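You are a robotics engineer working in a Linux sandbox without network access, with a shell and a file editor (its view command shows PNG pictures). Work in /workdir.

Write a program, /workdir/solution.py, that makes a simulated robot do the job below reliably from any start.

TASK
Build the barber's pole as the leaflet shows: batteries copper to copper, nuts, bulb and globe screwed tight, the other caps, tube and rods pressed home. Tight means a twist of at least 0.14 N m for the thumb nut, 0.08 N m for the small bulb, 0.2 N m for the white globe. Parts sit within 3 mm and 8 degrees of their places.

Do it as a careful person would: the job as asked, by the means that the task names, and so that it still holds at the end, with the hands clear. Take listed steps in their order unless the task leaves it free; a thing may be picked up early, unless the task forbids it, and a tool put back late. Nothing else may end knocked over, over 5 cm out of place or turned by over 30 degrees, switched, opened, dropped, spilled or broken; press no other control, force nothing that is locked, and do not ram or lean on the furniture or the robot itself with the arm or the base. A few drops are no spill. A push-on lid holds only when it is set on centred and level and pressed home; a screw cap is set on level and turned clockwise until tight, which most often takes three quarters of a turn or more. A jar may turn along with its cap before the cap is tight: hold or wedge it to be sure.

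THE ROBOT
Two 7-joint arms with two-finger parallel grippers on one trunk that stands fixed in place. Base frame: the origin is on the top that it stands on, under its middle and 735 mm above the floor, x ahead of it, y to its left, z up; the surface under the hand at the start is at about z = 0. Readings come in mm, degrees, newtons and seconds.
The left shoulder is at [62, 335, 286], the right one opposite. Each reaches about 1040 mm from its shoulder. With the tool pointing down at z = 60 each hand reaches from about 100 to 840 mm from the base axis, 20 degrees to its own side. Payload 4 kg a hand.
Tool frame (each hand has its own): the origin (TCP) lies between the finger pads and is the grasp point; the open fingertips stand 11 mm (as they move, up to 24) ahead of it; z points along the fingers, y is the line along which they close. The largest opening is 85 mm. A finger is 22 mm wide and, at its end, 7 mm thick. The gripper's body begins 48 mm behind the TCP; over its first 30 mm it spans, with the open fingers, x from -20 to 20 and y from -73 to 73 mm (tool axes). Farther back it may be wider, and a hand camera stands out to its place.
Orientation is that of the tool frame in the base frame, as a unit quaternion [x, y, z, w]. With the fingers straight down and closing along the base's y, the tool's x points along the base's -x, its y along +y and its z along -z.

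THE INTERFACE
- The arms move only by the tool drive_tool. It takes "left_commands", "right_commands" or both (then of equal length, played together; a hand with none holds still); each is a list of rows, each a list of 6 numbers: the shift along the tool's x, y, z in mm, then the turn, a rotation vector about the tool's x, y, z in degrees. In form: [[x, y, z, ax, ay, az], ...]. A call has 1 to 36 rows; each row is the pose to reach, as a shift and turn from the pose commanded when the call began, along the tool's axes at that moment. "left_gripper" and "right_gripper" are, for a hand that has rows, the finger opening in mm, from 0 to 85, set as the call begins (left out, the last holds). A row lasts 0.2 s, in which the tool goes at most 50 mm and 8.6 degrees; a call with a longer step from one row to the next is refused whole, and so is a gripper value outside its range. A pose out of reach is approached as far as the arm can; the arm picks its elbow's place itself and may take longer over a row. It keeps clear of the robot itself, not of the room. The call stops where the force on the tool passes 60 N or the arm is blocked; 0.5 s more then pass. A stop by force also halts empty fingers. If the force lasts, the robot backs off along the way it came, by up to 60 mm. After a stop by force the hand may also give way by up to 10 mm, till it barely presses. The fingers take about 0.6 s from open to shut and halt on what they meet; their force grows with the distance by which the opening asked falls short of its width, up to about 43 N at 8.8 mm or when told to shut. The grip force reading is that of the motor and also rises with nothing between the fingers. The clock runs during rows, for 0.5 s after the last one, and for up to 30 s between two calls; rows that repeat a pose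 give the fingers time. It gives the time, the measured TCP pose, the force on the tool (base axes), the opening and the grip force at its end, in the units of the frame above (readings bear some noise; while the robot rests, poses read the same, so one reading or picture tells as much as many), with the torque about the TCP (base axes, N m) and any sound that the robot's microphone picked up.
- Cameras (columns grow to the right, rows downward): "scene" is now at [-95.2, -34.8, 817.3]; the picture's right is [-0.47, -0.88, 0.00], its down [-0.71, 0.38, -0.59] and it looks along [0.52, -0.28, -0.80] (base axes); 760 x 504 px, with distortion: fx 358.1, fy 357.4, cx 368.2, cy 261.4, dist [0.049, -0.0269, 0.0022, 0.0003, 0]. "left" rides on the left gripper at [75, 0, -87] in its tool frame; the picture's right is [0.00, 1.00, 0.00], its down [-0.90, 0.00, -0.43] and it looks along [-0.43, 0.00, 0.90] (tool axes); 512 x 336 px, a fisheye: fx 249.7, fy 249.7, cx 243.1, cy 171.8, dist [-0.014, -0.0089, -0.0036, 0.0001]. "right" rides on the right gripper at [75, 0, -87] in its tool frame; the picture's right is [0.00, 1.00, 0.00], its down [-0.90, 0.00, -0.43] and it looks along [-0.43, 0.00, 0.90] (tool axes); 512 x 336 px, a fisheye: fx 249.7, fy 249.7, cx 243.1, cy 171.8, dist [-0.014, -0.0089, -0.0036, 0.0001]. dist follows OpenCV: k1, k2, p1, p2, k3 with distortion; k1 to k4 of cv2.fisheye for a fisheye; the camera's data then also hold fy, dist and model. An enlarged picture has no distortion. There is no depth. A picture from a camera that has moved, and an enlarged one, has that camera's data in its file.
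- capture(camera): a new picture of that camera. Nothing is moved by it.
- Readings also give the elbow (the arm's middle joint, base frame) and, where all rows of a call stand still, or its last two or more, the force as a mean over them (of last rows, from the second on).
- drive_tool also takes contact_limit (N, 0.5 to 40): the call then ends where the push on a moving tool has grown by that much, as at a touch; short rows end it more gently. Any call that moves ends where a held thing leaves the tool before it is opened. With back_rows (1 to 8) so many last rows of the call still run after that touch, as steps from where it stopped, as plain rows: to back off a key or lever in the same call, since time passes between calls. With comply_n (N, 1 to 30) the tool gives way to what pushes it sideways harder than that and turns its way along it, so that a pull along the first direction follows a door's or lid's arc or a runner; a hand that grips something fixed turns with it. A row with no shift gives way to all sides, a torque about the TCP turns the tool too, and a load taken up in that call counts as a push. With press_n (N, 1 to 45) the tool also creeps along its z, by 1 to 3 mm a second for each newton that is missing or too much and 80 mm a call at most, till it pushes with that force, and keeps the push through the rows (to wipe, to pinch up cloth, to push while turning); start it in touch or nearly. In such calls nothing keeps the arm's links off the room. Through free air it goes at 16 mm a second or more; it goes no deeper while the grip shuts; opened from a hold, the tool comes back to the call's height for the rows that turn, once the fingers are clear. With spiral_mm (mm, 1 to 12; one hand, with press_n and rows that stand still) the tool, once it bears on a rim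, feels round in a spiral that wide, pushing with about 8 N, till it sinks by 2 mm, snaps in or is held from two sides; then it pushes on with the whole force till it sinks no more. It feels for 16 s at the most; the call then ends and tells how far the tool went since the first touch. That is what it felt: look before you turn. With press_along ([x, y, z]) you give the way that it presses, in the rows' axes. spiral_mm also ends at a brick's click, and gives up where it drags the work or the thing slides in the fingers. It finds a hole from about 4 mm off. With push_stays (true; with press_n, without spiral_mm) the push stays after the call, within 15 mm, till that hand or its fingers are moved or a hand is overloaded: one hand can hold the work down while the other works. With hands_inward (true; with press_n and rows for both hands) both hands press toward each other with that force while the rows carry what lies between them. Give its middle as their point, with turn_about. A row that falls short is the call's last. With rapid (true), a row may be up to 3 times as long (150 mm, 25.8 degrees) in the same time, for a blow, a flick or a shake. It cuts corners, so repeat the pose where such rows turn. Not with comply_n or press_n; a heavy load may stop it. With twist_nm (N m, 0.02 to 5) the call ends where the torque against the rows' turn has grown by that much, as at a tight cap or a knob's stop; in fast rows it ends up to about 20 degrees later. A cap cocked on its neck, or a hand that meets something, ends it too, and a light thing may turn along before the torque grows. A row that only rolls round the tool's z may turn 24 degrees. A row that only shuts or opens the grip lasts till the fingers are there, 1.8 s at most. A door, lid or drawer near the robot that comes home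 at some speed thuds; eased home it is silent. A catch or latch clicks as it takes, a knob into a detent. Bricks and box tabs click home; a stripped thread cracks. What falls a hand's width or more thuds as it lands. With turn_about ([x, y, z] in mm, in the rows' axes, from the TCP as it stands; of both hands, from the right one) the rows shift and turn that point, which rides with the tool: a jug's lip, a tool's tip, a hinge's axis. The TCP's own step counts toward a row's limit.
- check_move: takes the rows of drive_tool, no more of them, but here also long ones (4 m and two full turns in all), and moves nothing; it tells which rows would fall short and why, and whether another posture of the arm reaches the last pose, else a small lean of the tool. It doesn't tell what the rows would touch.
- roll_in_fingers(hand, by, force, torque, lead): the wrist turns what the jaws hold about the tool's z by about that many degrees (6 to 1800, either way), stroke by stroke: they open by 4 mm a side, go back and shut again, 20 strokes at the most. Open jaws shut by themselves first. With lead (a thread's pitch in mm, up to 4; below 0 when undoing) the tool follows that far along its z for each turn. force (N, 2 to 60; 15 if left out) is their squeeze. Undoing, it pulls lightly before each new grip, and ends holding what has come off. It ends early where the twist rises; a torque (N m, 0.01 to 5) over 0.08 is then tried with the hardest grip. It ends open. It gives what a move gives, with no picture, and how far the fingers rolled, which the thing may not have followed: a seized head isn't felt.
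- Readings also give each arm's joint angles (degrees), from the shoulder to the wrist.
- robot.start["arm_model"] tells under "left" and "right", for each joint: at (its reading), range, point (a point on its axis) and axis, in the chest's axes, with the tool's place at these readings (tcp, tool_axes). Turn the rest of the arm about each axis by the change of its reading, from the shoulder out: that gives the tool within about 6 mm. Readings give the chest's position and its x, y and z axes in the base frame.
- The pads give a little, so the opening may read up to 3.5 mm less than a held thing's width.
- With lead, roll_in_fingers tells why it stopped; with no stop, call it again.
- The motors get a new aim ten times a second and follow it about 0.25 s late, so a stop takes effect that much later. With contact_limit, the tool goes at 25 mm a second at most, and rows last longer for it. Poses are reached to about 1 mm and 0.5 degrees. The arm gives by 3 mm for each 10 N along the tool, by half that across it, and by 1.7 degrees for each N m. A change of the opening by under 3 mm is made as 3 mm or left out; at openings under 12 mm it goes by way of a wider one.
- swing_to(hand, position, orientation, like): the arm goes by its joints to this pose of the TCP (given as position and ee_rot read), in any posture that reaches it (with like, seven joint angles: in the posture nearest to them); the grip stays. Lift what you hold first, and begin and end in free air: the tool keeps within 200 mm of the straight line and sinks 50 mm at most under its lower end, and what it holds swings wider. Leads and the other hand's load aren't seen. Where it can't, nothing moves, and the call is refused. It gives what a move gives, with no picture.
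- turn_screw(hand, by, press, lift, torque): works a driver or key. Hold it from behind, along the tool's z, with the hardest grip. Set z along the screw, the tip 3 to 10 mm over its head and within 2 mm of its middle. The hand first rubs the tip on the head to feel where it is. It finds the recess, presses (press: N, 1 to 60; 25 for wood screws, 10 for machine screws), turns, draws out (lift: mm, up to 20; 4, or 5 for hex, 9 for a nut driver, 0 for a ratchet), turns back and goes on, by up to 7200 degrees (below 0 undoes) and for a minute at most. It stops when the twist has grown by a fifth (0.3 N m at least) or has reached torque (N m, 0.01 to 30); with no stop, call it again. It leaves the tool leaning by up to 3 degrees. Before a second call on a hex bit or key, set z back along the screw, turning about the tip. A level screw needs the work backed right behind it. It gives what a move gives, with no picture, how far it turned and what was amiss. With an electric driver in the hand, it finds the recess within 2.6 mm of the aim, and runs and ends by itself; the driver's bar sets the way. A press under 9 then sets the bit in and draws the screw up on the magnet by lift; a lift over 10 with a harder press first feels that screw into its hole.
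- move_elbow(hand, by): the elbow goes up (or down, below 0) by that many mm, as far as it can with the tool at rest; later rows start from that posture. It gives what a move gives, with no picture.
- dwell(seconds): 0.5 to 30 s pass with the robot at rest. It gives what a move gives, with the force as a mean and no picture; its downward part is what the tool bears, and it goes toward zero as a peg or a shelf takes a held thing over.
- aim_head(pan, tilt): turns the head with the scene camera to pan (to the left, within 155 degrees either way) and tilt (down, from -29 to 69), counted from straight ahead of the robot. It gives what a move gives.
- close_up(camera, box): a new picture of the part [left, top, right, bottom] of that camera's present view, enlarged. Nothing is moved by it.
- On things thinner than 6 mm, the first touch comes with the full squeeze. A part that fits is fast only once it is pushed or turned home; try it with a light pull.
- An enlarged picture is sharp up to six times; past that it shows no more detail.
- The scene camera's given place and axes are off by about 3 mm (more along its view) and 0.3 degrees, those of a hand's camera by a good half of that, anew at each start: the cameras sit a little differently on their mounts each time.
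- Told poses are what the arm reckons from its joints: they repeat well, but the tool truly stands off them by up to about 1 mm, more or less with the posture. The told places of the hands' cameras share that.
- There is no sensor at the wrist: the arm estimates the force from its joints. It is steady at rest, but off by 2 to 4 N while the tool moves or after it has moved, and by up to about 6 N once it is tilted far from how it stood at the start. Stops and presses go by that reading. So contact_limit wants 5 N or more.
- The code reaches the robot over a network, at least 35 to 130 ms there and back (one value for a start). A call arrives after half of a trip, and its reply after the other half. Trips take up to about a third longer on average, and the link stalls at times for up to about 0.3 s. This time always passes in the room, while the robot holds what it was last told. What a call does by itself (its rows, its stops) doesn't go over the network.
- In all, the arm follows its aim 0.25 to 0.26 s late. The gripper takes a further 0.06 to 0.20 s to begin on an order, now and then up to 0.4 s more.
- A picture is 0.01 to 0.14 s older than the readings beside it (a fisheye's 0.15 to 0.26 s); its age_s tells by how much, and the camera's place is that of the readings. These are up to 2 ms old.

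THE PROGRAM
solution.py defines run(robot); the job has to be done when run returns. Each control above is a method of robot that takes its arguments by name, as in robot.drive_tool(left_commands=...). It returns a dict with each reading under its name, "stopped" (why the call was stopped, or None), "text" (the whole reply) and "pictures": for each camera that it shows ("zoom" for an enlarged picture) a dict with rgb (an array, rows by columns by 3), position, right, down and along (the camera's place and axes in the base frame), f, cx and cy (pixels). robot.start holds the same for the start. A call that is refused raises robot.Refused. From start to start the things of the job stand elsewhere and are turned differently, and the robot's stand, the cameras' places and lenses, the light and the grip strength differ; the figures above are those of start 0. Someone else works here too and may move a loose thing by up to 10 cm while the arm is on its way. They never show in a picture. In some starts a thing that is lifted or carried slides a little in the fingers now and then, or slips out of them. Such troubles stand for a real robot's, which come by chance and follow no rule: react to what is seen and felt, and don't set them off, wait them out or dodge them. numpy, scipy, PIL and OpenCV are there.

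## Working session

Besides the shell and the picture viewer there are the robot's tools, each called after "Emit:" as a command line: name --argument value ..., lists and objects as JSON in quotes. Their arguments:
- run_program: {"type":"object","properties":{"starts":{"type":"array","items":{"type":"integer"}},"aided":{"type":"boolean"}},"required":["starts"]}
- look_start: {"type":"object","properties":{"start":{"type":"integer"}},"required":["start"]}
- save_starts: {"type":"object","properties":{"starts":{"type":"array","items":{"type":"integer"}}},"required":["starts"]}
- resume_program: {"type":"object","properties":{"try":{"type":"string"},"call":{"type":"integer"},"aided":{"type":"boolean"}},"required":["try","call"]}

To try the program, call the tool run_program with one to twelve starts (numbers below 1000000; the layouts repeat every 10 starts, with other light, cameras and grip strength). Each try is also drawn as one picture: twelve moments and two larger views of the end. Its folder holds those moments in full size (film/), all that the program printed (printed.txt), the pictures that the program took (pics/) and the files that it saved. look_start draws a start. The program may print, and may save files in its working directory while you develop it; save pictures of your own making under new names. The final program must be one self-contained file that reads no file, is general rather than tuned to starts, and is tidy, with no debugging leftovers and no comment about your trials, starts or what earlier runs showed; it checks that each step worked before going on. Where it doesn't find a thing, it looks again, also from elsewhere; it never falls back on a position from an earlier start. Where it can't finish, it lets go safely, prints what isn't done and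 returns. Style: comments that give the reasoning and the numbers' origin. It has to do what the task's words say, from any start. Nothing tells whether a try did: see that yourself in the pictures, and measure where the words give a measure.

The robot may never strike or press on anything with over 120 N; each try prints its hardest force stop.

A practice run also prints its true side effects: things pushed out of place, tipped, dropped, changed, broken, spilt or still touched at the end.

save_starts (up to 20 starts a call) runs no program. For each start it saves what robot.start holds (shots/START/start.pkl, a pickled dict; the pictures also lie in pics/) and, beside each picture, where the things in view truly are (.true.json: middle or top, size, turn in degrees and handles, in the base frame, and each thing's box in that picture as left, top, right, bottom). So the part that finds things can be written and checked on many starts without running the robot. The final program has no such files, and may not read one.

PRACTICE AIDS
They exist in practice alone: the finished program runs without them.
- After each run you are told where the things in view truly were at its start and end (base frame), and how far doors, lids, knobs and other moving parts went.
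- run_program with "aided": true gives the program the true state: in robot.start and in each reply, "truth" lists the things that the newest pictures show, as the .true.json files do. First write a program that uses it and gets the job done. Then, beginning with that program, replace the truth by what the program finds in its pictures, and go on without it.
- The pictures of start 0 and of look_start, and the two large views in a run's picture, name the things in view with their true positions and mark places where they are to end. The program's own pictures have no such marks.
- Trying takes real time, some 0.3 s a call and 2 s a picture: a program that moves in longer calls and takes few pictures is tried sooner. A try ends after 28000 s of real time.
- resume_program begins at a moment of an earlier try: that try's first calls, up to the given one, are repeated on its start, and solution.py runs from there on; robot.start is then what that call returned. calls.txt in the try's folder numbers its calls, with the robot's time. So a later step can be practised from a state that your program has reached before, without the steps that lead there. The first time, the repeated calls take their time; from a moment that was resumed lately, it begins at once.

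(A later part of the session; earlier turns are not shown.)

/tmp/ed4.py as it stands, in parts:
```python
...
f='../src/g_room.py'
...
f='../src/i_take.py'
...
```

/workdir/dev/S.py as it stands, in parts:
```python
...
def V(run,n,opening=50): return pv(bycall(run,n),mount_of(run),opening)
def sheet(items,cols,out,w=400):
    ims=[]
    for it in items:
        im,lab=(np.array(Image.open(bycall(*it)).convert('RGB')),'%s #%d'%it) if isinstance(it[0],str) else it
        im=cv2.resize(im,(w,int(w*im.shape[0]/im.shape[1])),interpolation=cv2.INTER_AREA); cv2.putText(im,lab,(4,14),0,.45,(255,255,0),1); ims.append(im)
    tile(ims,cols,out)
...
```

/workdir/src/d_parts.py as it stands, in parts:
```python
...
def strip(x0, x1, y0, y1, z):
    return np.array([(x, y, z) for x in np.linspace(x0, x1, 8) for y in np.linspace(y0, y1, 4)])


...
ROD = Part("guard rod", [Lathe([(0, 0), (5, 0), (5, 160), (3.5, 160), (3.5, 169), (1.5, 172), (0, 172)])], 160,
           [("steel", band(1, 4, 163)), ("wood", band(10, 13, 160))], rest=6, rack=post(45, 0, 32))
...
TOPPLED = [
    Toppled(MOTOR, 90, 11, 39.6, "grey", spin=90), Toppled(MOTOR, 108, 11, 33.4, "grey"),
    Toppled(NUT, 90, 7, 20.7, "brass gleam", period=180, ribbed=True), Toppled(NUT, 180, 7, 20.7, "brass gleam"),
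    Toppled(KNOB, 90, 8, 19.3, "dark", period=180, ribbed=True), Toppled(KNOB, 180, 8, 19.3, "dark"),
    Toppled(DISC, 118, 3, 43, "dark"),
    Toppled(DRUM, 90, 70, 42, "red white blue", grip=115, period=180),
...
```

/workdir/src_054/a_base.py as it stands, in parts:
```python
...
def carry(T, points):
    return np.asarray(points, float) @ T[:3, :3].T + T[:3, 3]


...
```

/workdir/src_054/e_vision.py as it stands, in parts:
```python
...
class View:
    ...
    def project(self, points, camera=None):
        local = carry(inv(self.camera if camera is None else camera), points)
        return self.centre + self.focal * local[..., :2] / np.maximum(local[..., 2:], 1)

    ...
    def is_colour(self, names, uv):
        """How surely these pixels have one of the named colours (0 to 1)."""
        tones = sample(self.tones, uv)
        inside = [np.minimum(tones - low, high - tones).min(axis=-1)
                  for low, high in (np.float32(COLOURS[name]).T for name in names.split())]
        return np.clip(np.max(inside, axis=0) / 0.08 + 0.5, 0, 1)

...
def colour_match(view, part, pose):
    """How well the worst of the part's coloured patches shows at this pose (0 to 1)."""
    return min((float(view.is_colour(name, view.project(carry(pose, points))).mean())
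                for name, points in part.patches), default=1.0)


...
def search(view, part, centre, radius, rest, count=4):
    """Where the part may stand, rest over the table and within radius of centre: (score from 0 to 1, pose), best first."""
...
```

```bash
cd /workdir; grep -v "^ J\|travel" runs/056_start71/log.txt | cut -c1-240 | sed -n 34,220p
```

```text
 in hand #59 [(0.59, [-0.0, 0.0, 0.8]), (0.59, [-0.0, 0.0, 0.8])] w 52.0
  touch #61 [0.2 0.5 0.3] F-0 T(436 -247 z14 y140 t0) 
  eased #61 [0. 0. 0.] F-0 T(436 -247 z14 y140 t0) 
   LET GO T(436 -247 z14 y140 t0)
 inspect 0.58 [ 0.5  0.5 -1.1] T(436 -247 z14 y140 t0) 0
== topple the guard rod t159
 plan 20 along 0.0 w 10 lean 0 rolls 87 87
 close look guard rod [(0.8, [202.0, -73.4], 0.0)]
 plan 18 along 0.0 w 10 lean 0 rolls 77 77
 still there 0.75 [ 0.1  0.1 -0.9]
 in hand #72 [(0.66, [-0.0, 0.1, 1.1]), (0.66, [-0.0, 0.1, 1.1])] w 10.0
DROPPED the guard rod #76 [ 189. -160.    7.] None
== 10 the guard rod #78 t186
 above #80 [(0.26, 90, 222, -163, 0, 179), (0.22, 90, 214, -163, 0, -1)]
 aside [(np.float64(0.23), 90, 222.5, -163.1, 0.0, 0), (np.float64(0.2), 90, 214.7, -163.1, 0.0, 0)] T(291 -162 z-1 y-91 t90)
 ends [0.155, 0.052]
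 seen [(0.58, 0.0, 174, -48, 12), (0.55, 0.0, 147, -20, 12), (0.53, 90, 284, -164, 12), (0.51, 90, 284, -164, 0), (0.46, 0.0, 173, -45, 0), (0.44, 0.0, 172, -38, 0)]
 above #87 [(0.43, 90, 290, -164, 0, 180), (0.43, 90, 288, -164, 0, -1)]
 aside [(np.float64(0.35), 90, 290.1, -164.8, 0.0, 0), (np.float64(0.35), 90, 288.2, -164.5, 0.0, 0)] T(291 -162 z-1 y-91 t90)
 ends [0.595, 0.776]
 above #91 [(0.4, 90, 261, -163, 0, 179), (0.39, 90, 256, -163, 0, 0)]
 aside [(np.float64(0.31), 90, 261.8, -163.9, 0.0, 0), (np.float64(0.32), 90, 256.6, -163.9, 0.0, 0)] T(291 -162 z-1 y-91 t90)
 ends [0.694, 0.516]
 above #96 [(0.37, 90, 324, -164, 0, 178), (0.36, 90, 319, -164, 0, -1), (0.36, 90, 330, -164, 12, 179), (0.35, 90, 327, -164, 12, -1)]
 aside [(np.float64(0.34), 90, 324.9, -164.7, 0.0, 0), (np.float64(0.35), 90, 319.5, -164.6, 0.0, 0), (np.float64(0.31), 90, 330.2, -164.5, 12.0, 0), (np.float64(0.32), 90, 327.7, -164.4, 12.0, 0)] T(291 -162 z-1 y-91 t90)
 ends [0.435, 0.067]
 seen [(0.75, 90, 399, -476, 0), (0.69, 0.0, 117, 12, 0), (0.69, 0.0, 146, -16, 0), (0.69, 90, 395, -472, 0), (0.69, 0.0, 117, 11, 0), (0.68, 0.0, 143, -15, 0)]
 above #119 [(0.38, 90, 396, -473, 0, 136), (0.37, 90, 395, -472, 0, -44)]
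 aside [(np.float64(0.39), 90, 396.7, -473.5, 0.0, 0), (np.float64(0.39), 90, 395.9, -472.8, 0.0, 0)] T(291 -162 z-1 y-91 t90)
 ends [0.04, 0.155]
 above #125 [(0.47, 90, 289, -164, 0, 0), (0.46, 90, 290, -164, 0, 180), (0.44, 90, 290, -163, 12, 179), (0.42, 90, 290, -163, 12, -1)]
 aside [(np.float64(0.42), 90, 289.3, -164.9, 0.0, 0), (np.float64(0.43), 90, 290.2, -164.9, 0.0, 0), (np.float64(0.4), 90, 290.9, -163.8, 12.0, 0), (np.float64(0.37), 90, 290.6, -163.8, 12.0, 0)] T(291 -162 z-1 y-91 t90)
 ends [0.115, 0.283]
 plan 20 along -30.799999999999997 w 10 lean 0 rolls -32 -32
 plan 57 along 0.0 w 10 lean 0 rolls -28 77
 plan 57 along 0.0 w 10 lean 0 rolls -28 77
 still there 0.37 [ 0.   1.9 -0.6]
 in hand #132 [(0.42, [0.0, -0.0, 2.4]), (0.42, [0.0, -0.0, 2.4])] w 9.5
 aside to [ 540. -399.] 60
  eased #136 [0. 0. 0.] F2 T(542 -396 z-1 y-31 t90) 
   LET GO T(540 -394 z-1 y149 t90)
 above #141 [(0.55, 90, 537, -394, 0, 60), (0.51, 90, 538, -394, 0, -121)]
 aside [(np.float64(0.46), 90, 538.0, -394.8, 0.0, 0), (np.float64(0.51), 90, 538.3, -394.3, 0.0, 0)] T(540 -394 z-1 y149 t90)
 ends [0.05, 0.176]
 TURN OVER T(540 -394 z-1 y149 t90) [ 536.3 -397.8    0. ] 59
  eased #150 [0. 0. 0.] F3 T(539 -390 z0 y-137 t0) 
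   LET GO T(540 -390 z0 y-137 t0)
 TURNED T(540 -390 z0 y-137 t0) [ 539.1 -390.2    0. ]
 above #156 [(0.71, 0.0, 539, -390, 0, 0)]
 aside [(np.float64(0.72), 0.0, 539.9, -390.3, 0.0, 0)] T(540 -390 z0 y-137 t0)
 plan 9 along 0.0 w 10 lean 0 rolls -93 -94
 plan 9 along 0.0 w 10 lean 0 rolls -93 -94
 sight 0.67 [0.  0.9] -0.0
 close look guard rod [(0.81, [539.9, -390.3], 0.0)]
 plan 9 along 0.0 w 10 lean 0 rolls -93 -94
 still there 0.78 [ 0.  -0.  -0.5]
 in hand #168 [(0.64, [-0.0, 0.2, 0.2]), (0.64, [-0.0, 0.2, 0.2])] w 10.0
 work 0.67 [0.  0.1]
 in hand #172 [(0.59, [-0.0, 0.1, 0.3]), (0.59, [-0.0, 0.1, 0.3])] w 10.0
 steer 0.77 0.85 [-0.6  0.1] [0.  0.5]
  touch #175 [-0.4  0.   0.6] F6 T(390 -251 z47 y-117 t0) 
  press16 #176 [ 0.4  0.  -1.7] F14 T(390 -251 z46 y-117 t0) heard: snap
  eased #177 [-0.5  0.2  0.8] F4 T(390 -251 z46 y-117 t0) 
   LET GO T(390 -251 z46 y-117 t0)
 inspect 0.81 [-0.4  0.  -0.3] T(390 -251 z46 y-117 t0) 0
== topple the guard rod t398
 plan 13 along 0.0 w 10 lean 0 rolls -98 -98
 close look guard rod [(0.85, [173.7, -44.8], 0.0)]
 plan 14 along 0.0 w 10 lean 0 rolls -98 -98
 still there 0.73 [ 0.1  0.1 -0.9]
 in hand #190 [(0.7, [0.0, 0.1, 0.6]), (0.7, [0.0, 0.1, 0.6])] w 10.0
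DROPPED the guard rod #196 [ 587. -354.    7.] None
== 11 the guard rod #198 t434
 above #200 []
 seen [(0.46, 90, 668, -316, 0), (0.46, 90, 668, -315, 11), (0.37, 90, 670, -311, 46), (0.36, 90, 818, -334, 0), (0.35, 90, 702, -218, 0), (0.33, 90, 628, -151, 11)]
 above #204 [(0.46, 90, 675, -317, 0, -144), (0.44, 90, 673, -318, 0, 36)]
 aside [(np.float64(0.49), 90, 675.5, -317.2, 0.0, 0), (np.float64(0.52), 90, 673.1, -319.0, 0.0, 0)] T(675 -316 z-2 y-54 t90)
 ends [0.214, 0.108]
 plan 15 along -30.799999999999997 w 10 lean 0 rolls 47 47
 plan 17 along -30.799999999999997 w 10 lean 0 rolls 47 116
 plan 17 along -30.799999999999997 w 10 lean 0 rolls 47 116
 still there 0.41 [-0.   0.  -2.1]
 in hand #211 [(0.39, [-0.0, -0.0, 2.7]), (0.39, [-0.0, -0.0, 2.7])] w 10.0
 aside to [ 625. -401.] 96
  eased #214 [0. 0. 0.] F3 T(625 -398 z-2 y6 t90) 
   LET GO T(620 -398 z-1 y-174 t90)
 above #220 [(0.5, 90, 618, -399, 0, 97), (0.46, 90, 619, -399, 0, -85)]
 aside [(np.float64(0.46), 90, 618.5, -399.7, 0.0, 0), (np.float64(0.42), 90, 619.1, -399.0, 0.0, 0)] T(620 -398 z-1 y-174 t90)
 ends [0.202, 0.076]
 TURN OVER T(620 -398 z-1 y-174 t90) [ 618.5 -399.7    0. ] 97
  eased #228 [0. 0. 0.] F6 T(618 -392 z0 y-100 t1) 
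   LET GO T(616 -391 z0 y-100 t1)
 TURNED T(617 -392 z0 y-100 t0) [ 618.5 -392.     0. ]
 above #233 [(0.84, 0.0, 617, -391, 0, 0)]
 aside [(np.float64(0.77), 0.0, 617.1, -391.7, 0.0, 0)] T(617 -392 z0 y-100 t0)
 plan 8 along 0.0 w 10 lean 0 rolls -64 -56
 plan 8 along 0.0 w 10 lean 0 rolls -64 -56
 sight 0.63 [-0.5  0.1] -0.2
 close look guard rod [(0.76, [617.2, -391.3], 0.0)]
 plan 8 along 0.0 w 10 lean 0 rolls -64 -56
 still there 0.78 [-0.1 -0.  -1.2]
 in hand #244 [(0.64, [0.0, 0.1, 0.1]), (0.64, [0.0, 0.1, 0.1])] w 9.5
 work 0.62 [ 0.3 -0.3]
 in hand #248 [(0.59, [0.0, 0.1, 0.2]), (0.59, [0.0, 0.1, 0.2])] w 9.5
 steer 0.76 0.79 [-0.4  0.1] [0.3 1.1]
  touch #251 [-0.5 -0.7  0.8] F7 T(439 -294 z47 y-80 t0) 
  press16 #252 [ 0.2 -0.8 -1.7] F14 T(439 -293 z46 y-80 t0) heard: snap
  eased #253 [-1.  -0.1  0.4] F5 T(438 -293 z46 y-80 t0) 
   LET GO T(437 -294 z45 y-80 t1)
 inspect 0.27 [-2.2 -1.2 -9. ] T(437 -294 z45 y-80 t1) 0
TROUBLE the guard rod does not sit in its place [ 440. -293.   46.] T(437 -294 z45 y-80 t1)
== 11 the guard rod #256 t542
 above #260 [(0.21, 0.0, 436, -295, 46, 0), (0.21, 0.0, 436, -295, 46, 0)]
 aside [(np.float64(0.19), 0.0, 436.4, -295.5, 47.0, 0), (np.float64(0.19), 0.0, 436.3, -295.5, 46.0, 0)] T(437 -294 z45 y-80 t1)
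 seen [(0.54, 90, 395, -461, 11), (0.47, 90, 384, -456, 0), (0.45, 90, 309, -448, 46), (0.44, 90, 302, -457, 11), (0.43, 90, 284, -479, 0), (0.39, 90, 387, -440, 46)]
 above #267 [(0.43, 90, 403, -479, 0, -44), (0.39, 90, 403, -479, 0, 136)]
 aside [(np.float64(0.4), 90, 403.3, -479.9, 0.0, 0), (np.float64(0.38), 90, 403.2, -479.9, 0.0, 0)] T(437 -294 z45 y-80 t1)
 ends [0.042, 0.063]
TROUBLE the hand cannot get at the guard rod [ 406. -483.    0.] T(437 -294 z45 y-80 t1)
== 11 the guard rod #269 t572
 above #273 [(0.32, 90, 400, -482, 0, -44), (0.3, 90, 406, -487, 0, 136)]
 aside [(np.float64(0.2), 90, 401.0, -482.3, 0.0, 0), (np.float64(0.19), 90, 406.1, -487.3, 0.0, 0)] T(437 -294 z45 y-80 t1)
 ends [0.064, 0.345]
 seen [(0.51, 90, 261, -448, 0), (0.47, 90, 396, -474, 0), (0.41, 90, 373, -661, 0), (0.38, 90, 336, -610, 0), (0.35, 90, 204, -471, 0)]
 above #279 [(0.38, 90, 257, -466, 0, -126), (0.38, 90, 255, -468, 0, 54)]
 aside [(np.float64(0.25), 90, 258.0, -466.0, 0.0, 0), (np.float64(0.25), 90, 256.0, -468.8, 0.0, 0)] T(437 -294 z45 y-80 t1)
 ends [0.821, 0.255]
 above #284 [(0.37, 90, 236, -492, 0, -126), (0.3, 90, 233, -496, 0, 54)]
 aside [(np.float64(0.22), 90, 236.5, -492.6, 0.0, 0), (np.float64(0.2), 90, 233.6, -496.5, 0.0, 0)] T(437 -294 z45 y-80 t1)
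 ends [0.347, 0.429]
 above #288 [(0.24, 90, 349, -631, 0, 143), (0.22, 90, 349, -631, 0, -37), (0.2, 90, 314, -592, 0, -37)]
SHORT [-0.4  1.8  5.6] ['stops so far: 1, the hardest at 65 N']
 above #293 [(0.44, 90, 383, -635, 0, -93), (0.36, 90, 383, -638, 0, 87)]
SHORT [ 0.9 -3.1 14.6] ['stops so far: 1, the hardest at 65 N']
SHORT [ 1.  -2.2 12.9] ['stops so far: 1, the hardest at 65 N']
SHORT [ -88.5 -103.4 -168.7] ["right hand out of reach, approached as far as the arm can: row 1 (row 1: the arm can't take that pose from this posture; short by 0.0 mm and 3.0 degrees)", 'stops so far: 1, the hardest at 65 N']
TROUBLE the arm fell short of its goal [ 406. -483.    0.] T(437 -294 z45 y-80 t1)
== 11 the guard rod #296 t637
 above #300 [(0.41, 90, 430, -507, 0, 50), (0.37, 90, 431, -507, 0, -130)]
SHORT [ 3.9 -4.6 24.5] ['stops so far: 1, the hardest at 65 N']
SHORT [ -6.3  -2.5 -18.7] ['stops so far: 1, the hardest at 65 N']
 seen [(0.45, 90, 475, -542, 0), (0.32, 90, 441, -594, 0)]
 above #306 [(0.35, 90, 474, -561, 0, -39), (0.34, 90, 473, -561, 0, 141)]
 aside [(np.float64(0.22), 90, 474.2, -561.8, 0.0, 0), (np.float64(0.24), 90, 473.5, -561.2, 0.0, 0)] T(437 -294 z45 y-80 t1)
 ends [0.918, 0.665]
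 above #310 [(0.34, 90, 415, -620, 0, -39), (0.33, 90, 419, -622, 0, 141), (0.32, 90, 452, -572, 0, 141), (0.32, 90, 448, -570, 0, -39)]
 aside [(np.float64(0.21), 90, 415.9, -620.3, 0.0, 0), (np.float64(0.2), 90, 419.0, -622.8, 0.0, 0), (np.float64(0.18), 90, 452.3, -573.0, 0.0, 0), (np.float64(0.18), 90, 448.6, -570.0, 0.0, 0)] T(437 -294 z45 y-80 t1)
 ends [0.035, 0.03]
 seen [(0.67, 0.0, 146, -16, 0), (0.67, 0.0, 117, 12, 0), (0.66, 0.0, 143, -14, 0), (0.66, 0.0, 117, 9, 0), (0.65, 0.0, 115, 14, 0), (0.55, 90, 492, -481, 0)]
 above #336 [(0.32, 90, 510, -502, 0, -125), (0.31, 90, 510, -503, 0, 55)]
 above #340 []
 above #342 [(0.37, 90, 659, -529, 0, -48), (0.35, 90, 661, -531, 0, 132)]
 aside [(np.float64(0.27), 90, 659.2, -529.5, 0.0, 0), (np.float64(0.24), 90, 661.9, -531.9, 0.0, 0)] T(437 -294 z45 y-80 t1)
 ends [0.634, 0.369]
 above #346 []
 seen [(0.83, 0.0, 118, 12, 0), (0.77, 0.0, 116, 13, 0), (0.73, 0.0, 146, -16, 0), (0.66, 0.0, 145, -15, 0), (0.58, 0.0, 113, 14, 0), (0.55, 0.0, 115, 11, 0)]
 above #369 [(0.32, 90, 622, -560, 0, 146), (0.32, 90, 620, -559, 0, -34)]
 aside [(np.float64(0.21), 90, 622.4, -560.9, 0.0, 0), (np.float64(0.2), 90, 620.2, -559.5, 0.0, 0)] T(437 -294 z45 y-80 t1)
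 ends [0.428, 0.006]
 above #374 []
 above #376 []
 above #378 []
 plan 12 along -30.799999999999997 w 10 lean 0 rolls -21 -21
 plan 50 along 0.0 w 10 lean 0 rolls -20 76
 plan 50 along 0.0 w 10 lean 0 rolls -20 76
 still there 0.06 [-1.4 -1.2  3.1]
NOHOLD 0.0 27.2 ['stops so far: 2, the hardest at 65 N']
TROUBLE the fingers did not get hold of the guard rod [ 659. -530.    0.] T(437 -294 z45 y-80 t1)
FAILED the guard rod could not be put in its place
== topple the clear tube t828
 plan 79 along 0.0 w 58.8 lean 24 rolls 0 0
 close look clear tube [(0.59, [156.3, -254.2], 0.0)]
 plan 83 along 0.0 w 58.8 lean 24 rolls 0 0
 still there 0.50 [ 0.1 -0.2 -0.6]
 in hand #401 [(0.46, [0.4, 0.1, 0.8]), (0.46, [0.4, 0.1, 0.8])] w 58.5
DROPPED the clear tube #406 [ 248. -258.   31.] None
== 9 the clear tube #410 t874
 above #413 [(0.23, 90, 225, -281, 0, 139)]
 aside [(np.float64(0.21), 90, 225.6, -281.3, 0.0, 0)] T(169 -233 z-6 y49 t90)
 seen [(0.71, 90, 169, -233, 0), (0.42, 90, 175, -236, 11), (0.37, 90, 204, -192, 0)]
 above #424 [(0.57, 90, 168, -231, 0, 139)]
 aside [(np.float64(0.56), 90, 168.9, -231.9, 0.0, 0)] T(169 -233 z-6 y49 t90)
 plan 120 along 52.0 w 58.8 lean 32 rolls 45 45
 plan 120 along 52.0 w 58.8 lean 32 rolls 45 57
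 plan 120 along 52.0 w 58.8 lean 32 rolls 45 57
TROUBLE the hand finds no free way [ 169. -232.    0.] T(169 -233 z-6 y49 t90)
== 9 the clear tube #427 t910
```

```bash
cd /workdir/dev; cat > /tmp/v.py <<'E'
exec(open('S.py').read())
sheet([('056_start73',184),('056_start73',186),('056_start73',188),('056_start73',190),('056_start71',87),('056_start71',119),('056_start71',267),('056_start71',255),('056_start71',260)],3,'/tmp/a.png',w=480)
E
python /tmp/v.py; grep -n close_up ../runs/056_start73/calls.txt | sed -n 50,75p
```

```text
153:153 334.8 s close_up
162:162 366.6 s close_up
164:164 370.4 s close_up
166:166 373.5 s close_up
168:168 377.2 s close_up
170:170 383.2 s close_up
172:172 388.8 s close_up
175:175 392.0 s close_up
184:184 408.8 s close_up
186:186 414.4 s close_up
188:188 418.3 s close_up
190:190 422.3 s close_up
192:192 427.1 s close_up
196:196 433.4 s close_up
198:198 437.9 s close_up
202:202 443.7 s close_up
204:204 447.9 s close_up
208:208 453.6 s close_up
210:210 457.7 s close_up
212:212 461.6 s close_up
214:214 466.4 s close_up
216:216 473.4 s close_up
218:218 476.2 s close_up
220:220 482.0 s close_up
223:223 491.9 s close_up
225:225 496.1 s close_up
```

View /tmp/a.png

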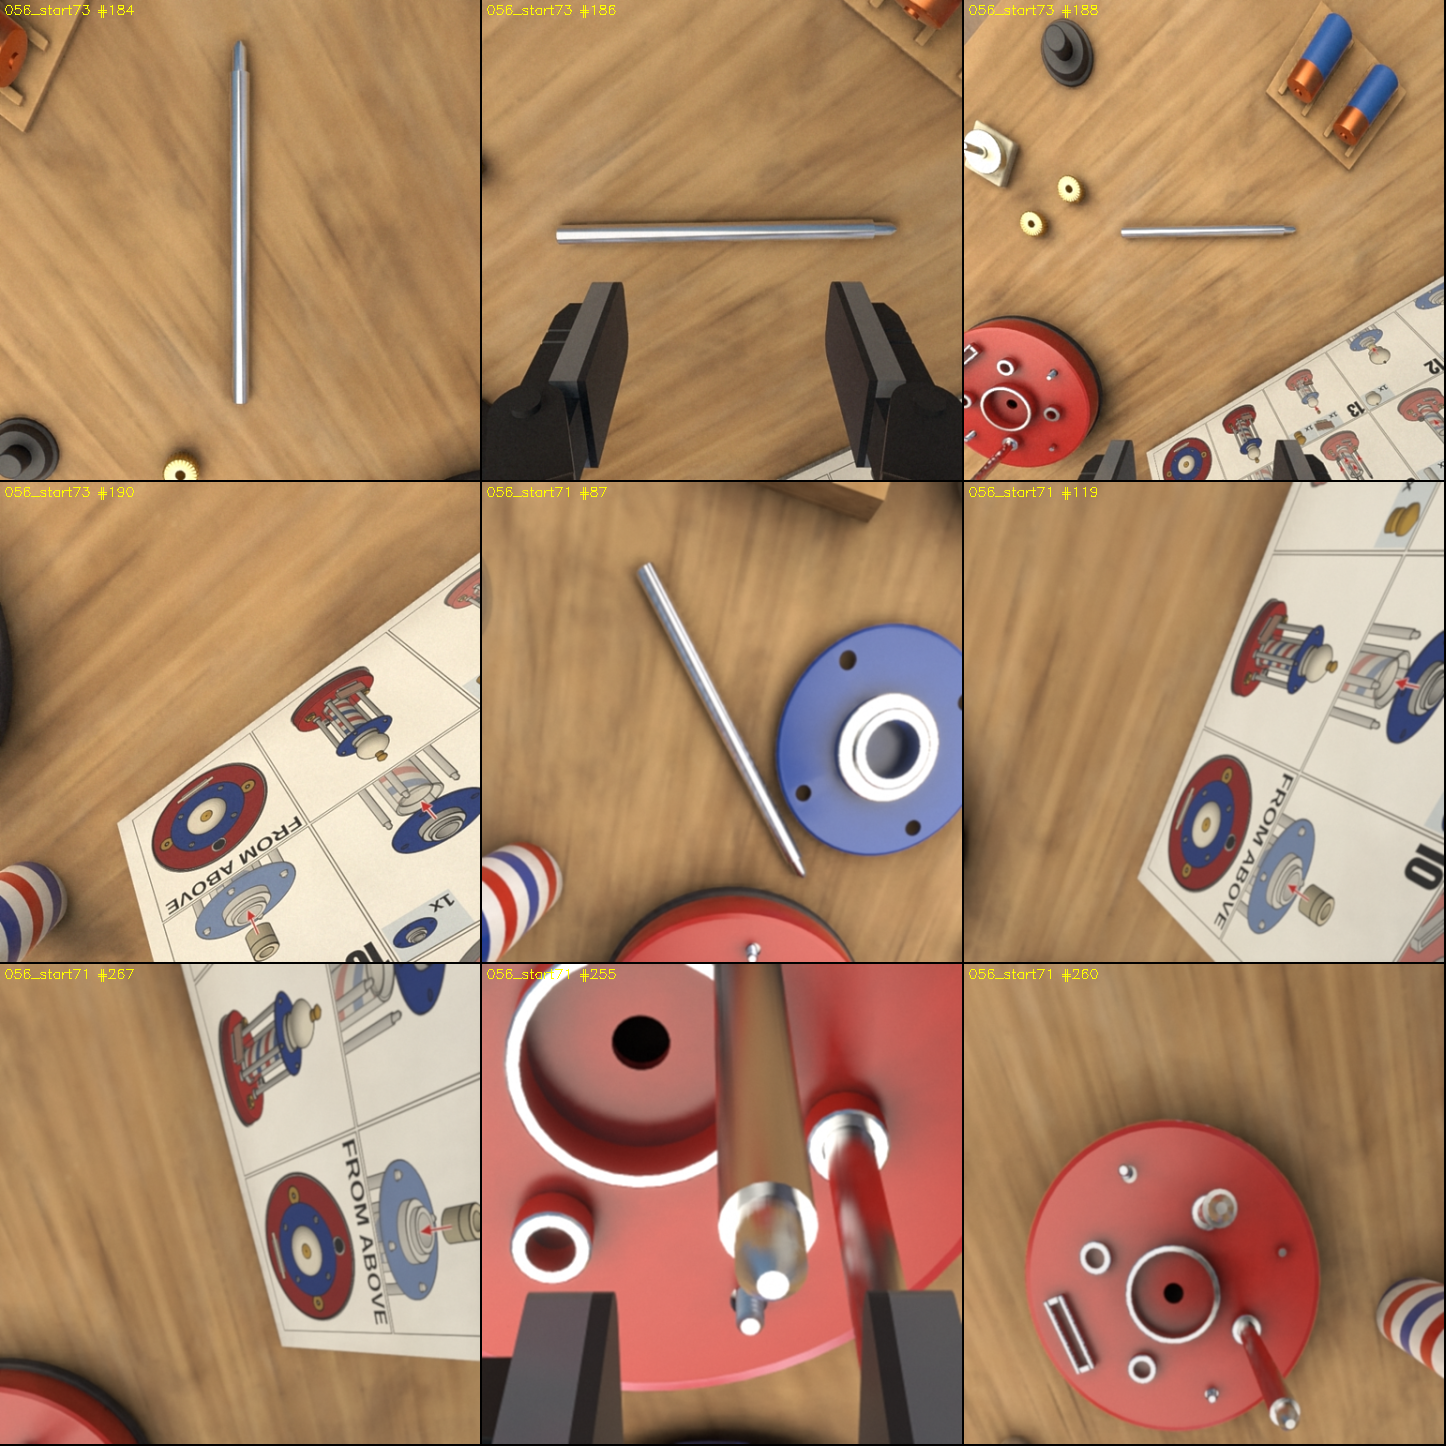

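```bash
cd /workdir/dev; cat > /tmp/v.py <<'E'
exec(open('S.py').read())
R=[p for p in TOPPLED if p.kind is ROD][0]
sides=[strip(-70,70,y-1.5,y+1.5,0) for y in (-11,11)]
cases=[('056_start73',89,282,-92,1),('056_start73',82,227,-79,.5),('056_start73',105,545,-365,1),('056_start73',168,622,-303,1),('056_start73',184,604,-388,1),('056_start73',190,394,-416,0),('056_start73',214,275,-413,0),('056_start73',218,448,-484,0),
('056_start71',87,290,-164,1),('056_start71',91,261,-163,.5),('056_start71',96,324,-164,.5),('056_start71',119,396,-473,0),('056_start71',125,289,-164,1),('056_start71',141,537,-394,1),('056_start71',204,675,-317,1),('056_start71',220,618,-399,1),('056_start71',342,659,-529,0),('056_start71',293,383,-635,0)]
for run,n,x,y,ok in cases:
    v=V(run,n,85); f=search(v,R,np.array([x,y]),25,0,2)
    if not f: print(run,n,'none'); continue
    s,T=f[0]; cm=colour_match(v,R,T)
    print(run,n,ok,'score %.2f edge %.2f steel %.2f'%(s,s/(.25+.75*cm),cm),'sides',[round(float(v.is_colour('wood',v.project(carry(T,p))).mean()),2) for p in sides],
      'narrow %.2f'%v.is_colour('steel',v.project(carry(T,strip(-50,50,-1.2,1.2,10)))).mean(),'grey %.2f'%v.is_colour('steel grey',v.project(carry(T,R.patches[0][1]))).mean(),T[:2,3].round())
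E
python /tmp/v.py
```

```text
056_start73 89 1 score 0.51 edge 0.61 steel 0.78 sides [0.62, 1.0] narrow 1.00 grey 0.78 [282. -92.]
056_start73 82 0.5 score 0.46 edge 0.50 steel 0.89 sides [0.74, 1.0] narrow 1.00 grey 0.89 [256. -86.]
056_start73 105 1 score 0.56 edge 0.56 steel 1.00 sides [1.0, 1.0] narrow 1.00 grey 1.00 [ 541. -367.]
056_start73 168 1 score 0.51 edge 0.54 steel 0.93 sides [1.0, 1.0] narrow 0.94 grey 0.94 [ 622. -303.]
056_start73 184 1 score 0.45 edge 0.46 steel 0.99 sides [1.0, 1.0] narrow 0.98 grey 1.00 [ 608. -388.]
056_start73 190 0 score 0.42 edge 0.45 steel 0.91 sides [1.0, 0.0] narrow 0.97 grey 0.91 [ 394. -417.]
056_start73 214 0 score 0.37 edge 0.37 steel 1.00 sides [0.47, 0.0] narrow 1.00 grey 1.00 [ 276. -422.]
056_start73 218 0 score 0.45 edge 0.47 steel 0.94 sides [0.0, 1.0] narrow 1.00 grey 0.94 [ 465. -497.]
056_start71 87 1 score 0.45 edge 0.55 steel 0.77 sides [0.75, 1.0] narrow 1.00 grey 0.77 [ 291. -165.]
056_start71 91 0.5 score 0.56 edge 0.66 steel 0.79 sides [1.0, 0.75] narrow 0.99 grey 0.79 [ 290. -164.]
056_start71 96 0.5 score 0.45 edge 0.51 steel 0.84 sides [0.75, 1.0] narrow 0.97 grey 0.84 [ 309. -164.]
056_start71 119 0 score 0.33 edge 0.35 steel 0.94 sides [1.0, 0.12] narrow 0.97 grey 0.94 [ 376. -454.]
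056_start71 125 1 score 0.46 edge 0.56 steel 0.76 sides [1.0, 0.75] narrow 0.97 grey 0.76 [ 289. -165.]
056_start71 141 1 score 0.54 edge 0.54 steel 1.00 sides [0.99, 0.99] narrow 1.00 grey 1.00 [ 537. -397.]
056_start71 204 1 score 0.45 edge 0.46 steel 0.97 sides [0.88, 1.0] narrow 1.00 grey 0.97 [ 674. -319.]
056_start71 220 1 score 0.50 edge 0.51 steel 0.97 sides [0.98, 1.0] narrow 1.00 grey 0.97 [ 619. -400.]
056_start71 342 0 score 0.36 edge 0.36 steel 1.00 sides [0.0, 0.0] narrow 1.00 grey 1.00 [ 660. -530.]
056_start71 293 0 score 0.34 edge 0.34 steel 1.00 sides [0.0, 1.0] narrow 1.00 grey 1.00 [ 385. -610.]
```

```bash
cd /workdir; for r in runs/05[0-5]_*; do grep -h "^==\|inspect" $r/log.txt 2>/dev/null | awk '/^==/{k=$2} /inspect/{printf "%s:%s ",k,$2} END{print ""}'; done | grep . ; sed -n 1,19p runs/056_start71/log.txt; sed -n 20,24p runs/056_start71/log.txt; tail -22 runs/056_start71/log.txt | cut -c1-200; cat dev/fake.py | head -70
```

```text
0:0.79 1:0.72 2:0.75 3:0.63 4:0.51 5:0.52 6:0.52 7:0.65 8:0.78 9:0.61 10:0.79 11:0.80 12:0.76 13:0.81 14:0.74 15:0.88 16:0.88 17:0.85 18:0.87 19:0.61 
0:0.72 1:0.74 2:0.76 3:0.59 4:0.51 5:0.48 6:0.49 7:0.62 8:0.81 9:0.62 10:0.76 11:0.79 12:0.78 13:0.74 14:0.70 15:0.83 16:0.86 17:0.81 18:0.83 19:0.66 
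0:0.75 1:0.78 2:0.75 3:0.64 4:0.53 5:0.50 6:0.50 7:0.69 8:0.77 9:0.72 10:0.79 11:0.79 12:0.78 13:0.81 14:0.72 15:0.85 16:0.86 17:0.83 18:0.84 19:0.67 
0:0.81 1:0.83 2:0.75 3:0.58 4:0.53 5:0.52 6:0.54 7:0.66 8:0.83 9:0.64 10:0.79 11:0.80 12:0.77 13:0.81 14:0.76 15:0.88 16:0.86 17:0.87 18:0.84 19:0.69 
0:0.77 1:0.79 2:0.74 3:0.57 4:0.50 5:0.49 6:0.50 7:0.67 8:0.70 9:0.57 10:0.78 11:0.77 12:0.77 13:0.81 14:0.72 15:0.85 16:0.85 17:0.87 18:0.85 19:0.63 
0:0.80 1:0.82 2:0.77 3:0.67 4:0.51 5:0.52 6:0.53 7:0.62 8:0.74 9:0.76 10:0.77 11:0.78 12:0.76 13:0.85 14:0.78 15:0.82 16:0.85 17:0.80 18:0.89 19:0.73 
:0.87 
0:0.80 1:0.78 2:0.76 3:0.63 4:0.56 5:0.56 6:0.53 7:0.67 8:0.67 9:0.68 10:0.79 11:0.82 12:0.76 13:0.80 14:0.77 15:0.88 16:0.82 17:0.86 18:0.87 19:0.67 
0:0.80 1:0.74 2:0.76 3:0.63 4:0.53 5:0.52 6:0.53 7:0.62 8:0.74 9:0.61 10:0.76 
0:0.71 1:0.71 2:0.78 3:0.66 4:0.54 5:0.53 6:0.53 7:0.63 8:0.77 9:0.69 10:0.80 11:0.80 12:0.78 13:0.80 14:0.77 15:0.86 16:0.87 17:0.88 18:0.85 19:0.71 
  travel 429 [429, 429] 429
 J  #5 559 -516 429 roll 10 swing 1 j -15 11 6 76 -2 66 2 e 142 -358 698 
  travel 429 [429, 429] 429
 J  #7 589 -288 428 roll 10 swing -2 j 0 11 -4 76 1 66 0 e 144 -334 698 
  travel 428 [428, 428] 429
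 J  #9 521 -70 428 roll 10 swing -5 j 17 11 -15 76 4 66 -2 e 143 -310 698 
  travel 428 [428, 428] 429
 J  #11 366 99 428 roll 9 swing -10 j 32 13 -29 76 9 66 -6 e 141 -286 697 
  travel 428 [428, 428] 429
 J  #13 154 186 428 roll 10 swing -13 j 49 13 -39 77 12 66 -8 e 128 -260 695 
  travel 428 [428, 428] 439
 J  #15 108 -69 438 roll 10 swing 19 j 36 -17 -25 95 -11 88 17 e -37 -410 686 
 J before #16 108 -69 438 roll 10 swing 19 j 36 -17 -25 95 -11 88 17 e -37 -410 686 
 J lifted #17 108 -69 439 roll 10 swing 2 j 73 -15 -3 95 -1 87 3 e 33 -436 692 
  travel 439 [439, 439] 439
 J  #19 252 -144 439 roll 10 swing -6 j 60 -15 10 95 3 87 -4 e 10 -428 692 
  travel 439 [439, 439] 439
 J  #22 327 -287 439 roll 10 swing -16 j 46 -17 24 96 9 88 -12 e -18 -423 688 
stock 1.25 white globe [258.   3.] 0
stock 1.25 bulb [390.   3.] 0
stock 1.24 sign [218. 138.] 126
stock 1.16 blue top plate [337. -98.] 43
stock 1.13 striped drum [ 295. -307.] 0
stock 1.09 lamp holder [484. -86.] 0
 J  #439 165 -178 264 roll -142 swing 8 j 16 -7 -41 121 2 74 -144 e 7 -353 702 
 above #440 [(0.56, 90, 169, -232, 0, 139)]
  travel 263 [263, 177] 177
 J  #442 198 -200 177 roll 14 swing 2 j 25 -4 -15 138 -1 46 8 e 29 -351 705 
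 aside [(np.float64(0.56), 90, 169.8, -232.9, 0.0, 0)] T(169 -233 z-6 y49 t90)
 plan 118 along 52.0 w 58.8 lean 32 rolls 45 45
 plan 119 along 52.0 w 58.8 lean 32 rolls 45 57
 plan 119 along 52.0 w 58.8 lean 32 rolls 45 57
TROUBLE the hand finds no free way [ 170. -233.    0.] T(169 -233 z-6 y49 t90)
== 9 the clear tube #443 t949
  travel 217 [217, 217] 263
 J  #447 165 -177 264 roll -142 swing 7 j 17 -6 -41 120 2 74 -145 e 10 -353 703 
 above #448 [(0.57, 90, 169, -232, 0, 139)]
  travel 263 [263, 177] 177
 J  #450 197 -200 177 roll 13 swing 2 j 26 -4 -15 138 -1 46 8 e 29 -352 705 
 aside [(np.float64(0.56), 90, 169.9, -232.9, 0.0, 0)] T(169 -233 z-6 y49 t90)
 plan 118 along 52.0 w 58.8 lean 32 rolls 45 45
 plan 119 along 52.0 w 58.8 lean 32 rolls 45 57
 plan 119 along 52.0 w 58.8 lean 32 rolls 45 57
TROUBLE the hand finds no free way [ 170. -233.    0.] T(169 -233 z-6 y49 t90)
FAILED the clear tube could not be put in its place
DONE 968.7
from S import *
import S
G=vars(S)
LOGS=[]
def log(*a): LOGS.append(' '.join(map(str,a)))
def rep(*a): pass
def tru(*a): return ''
def snd(*a): return ""
G.update(jl=rep,top=rep,lt=rep,zoomtruth=rep,snd=snd,log=log,rep=rep,tru=tru,NAMES={p:p.name for p in KIT})
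PARTS={p.name:p for p in KIT}
class Fake:
    class Refused(Exception): pass
    def __init__(s,layout):
        s.start=pickle.load(open(f'/workdir/shots/{layout}/start.pkl','rb')); s.now=dict(s.start); s.n=0
        s.T=shift(*s.now['right_position']); s.T[:3,:3]=Rotation.from_quat(s.now['right_ee_rot']).as_matrix(); s.L=shift(*s.now['left_position']); s.L[:3,:3]=Rotation.from_quat(s.now['left_ee_rot']).as_matrix(); s.w=85; s.t=0; s.b=None; s.worst={}; s.label=''; s.high=0
    def reply(s,**k):
        s.n+=1; s.now=dict(s.now,left_position=s.L[:3,3].tolist(),left_ee_rot=Rotation.from_matrix(s.L[:3,:3]).as_quat().tolist(),right_ft_torque=[0,0,0.5*(s.w in (23,60))],right_position=s.T[:3,3].tolist(),right_ee_rot=Rotation.from_matrix(s.T[:3,:3]).as_quat().tolist(),right_grip_width=s.w,stopped=None,clock=s.t,heard='',text=''); s.now.update(k); return s.now
    def drive_tool(s,right_commands=None,left_commands=None,right_gripper=None,**k):
        if right_commands is None:
            T0=s.L; last=np.eye(4); assert len(left_commands)<=36
            for r in left_commands:
                M=moving(*r); d=inv(last)@M; last=M
                assert np.linalg.norm(d[:3,3])<=50.01 and np.linalg.norm(rotvec(d))<=8.61,d
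                s.t+=.2
            s.L=T0@M; s.t+=.5
            return s.reply(left_grip_width=max(k.get('left_gripper',s.now['left_grip_width']),4.8))
        assert len(right_commands)<=36
        if right_gripper is not None:
            s.w=right_gripper
            for t in s.b.things:
                if t.part in HOLDS:
                    h=HOLDS[t.part]; pose=s.T@t.held if t.held is not None else t.pose
                    if np.linalg.norm(carry(pose,[0,0,h.tips])-carry(s.T,[0,0,tip_reach(h.width)]))<12: s.w=max(s.w,h.width)
        last=np.eye(4); T0=s.T
        for r in right_commands:
            M=moving(*r); d=inv(last)@M; rv=rotvec(d); last=M
            assert np.linalg.norm(d[:3,3])<=50.01,d
            assert np.linalg.norm(rv)<=8.61 or (np.linalg.norm(rv[:2])<.1 and abs(rv[2])<=24),rv
            s.T=T0@M; s.t+=0.2 if 'contact_limit' not in k else max(.2,np.linalg.norm(d[:3,3])/25)
            if not reachable(s.T,0) and s.label and not 145<=abs(wrist_roll(s.T))<150: s.worst[s.label+' unreach']=1; log('    UNREACH',s.T[:3,3].round(),'roll %.0f'%wrist_roll(s.T),'span %.0f'%np.linalg.norm(carry(s.T,[0,0,-WRIST_BACK])-SHOULDER))
            if np.linalg.norm(d[:3,3])>9 and s.b.things and not os.environ.get('FAST'):
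                near=[t for t in s.b.things if t.held is None and apart(t.pose,s.T)<12 and not t.built]
                P=s.b.obstacles(*near); P=P[P[:,2]>33] if s.b.carried and s.b.carried.part is ROD else P; g=s.b.gap([s.T],s.w,P); s.worst[s.label]=min(s.worst.get(s.label,99),g)
                if g<4.5: log('    TIGHT %.1f'%g,s.T[:3,3].round(),'w %.0f'%s.w,bool(s.b.carried),[t.part.name for t in s.b.things if t.held is None and t not in near and s.b.gap([s.T],s.w,carry(t.pose,t.part.cloud))<4.5])
        s.t+=0.5
        return s.reply(heard='snap' if 'press_n' in k else '')
    def swing_to(s,hand,position,orientation,like):
        T=shift(*position); T[:3,:3]=Rotation.from_quat(orientation).as_matrix(); setattr(s,'T' if hand=='right' else 'L',T); return s.reply()
    def move_elbow(s,**k): return s.reply()
    def roll_in_fingers(s,**k): s.t+=8; return s.reply(stopped='the twist at the wrist rose to the torque asked for',**{'fingers rolled':5})
class V:
    def __init__(s,eye): s.eye=eye
def play(layout,lay):
    G.update(fit=lambda v,b,p,**k:(p,.9),fit_mount=lambda v,b,p:(CAMERA,p))
    Eyes.picture=lambda s,p,h:V((s.arm.pose@CAMERA)[:3,3])
    def search(v,part,centre,radius,rest,count=4):
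        return [(0.9,upright(x,y,part.rest,w)) for n,x,y,w in lay if n==part.name and math.hypot(x-centre[0],y-centre[1])<radius]
    G['search']=search
    Arm.lift_elbow=lambda s: None
    r=Fake(layout); b=Builder(r); r.b=b; b.get_ready()
    for k,seat in enumerate(SEATS):
        r.label='%d'%k; b.step(seat)
    b.arm.pops+=12; r.label='mend'; b.mend()
    return r
if __name__=='__main__':
    L=json.load(open('layouts.json'))
    for l in sys.argv[1:]:
        t=time.time(); LOGS.clear()
        try:
            r=play(int(l),L[l]); print(l,'cpu %.0f sim %.0f calls %d'%(time.time()-t,r.t,r.n),{k:round(v) for k,v in r.worst.items() if v<9})
```

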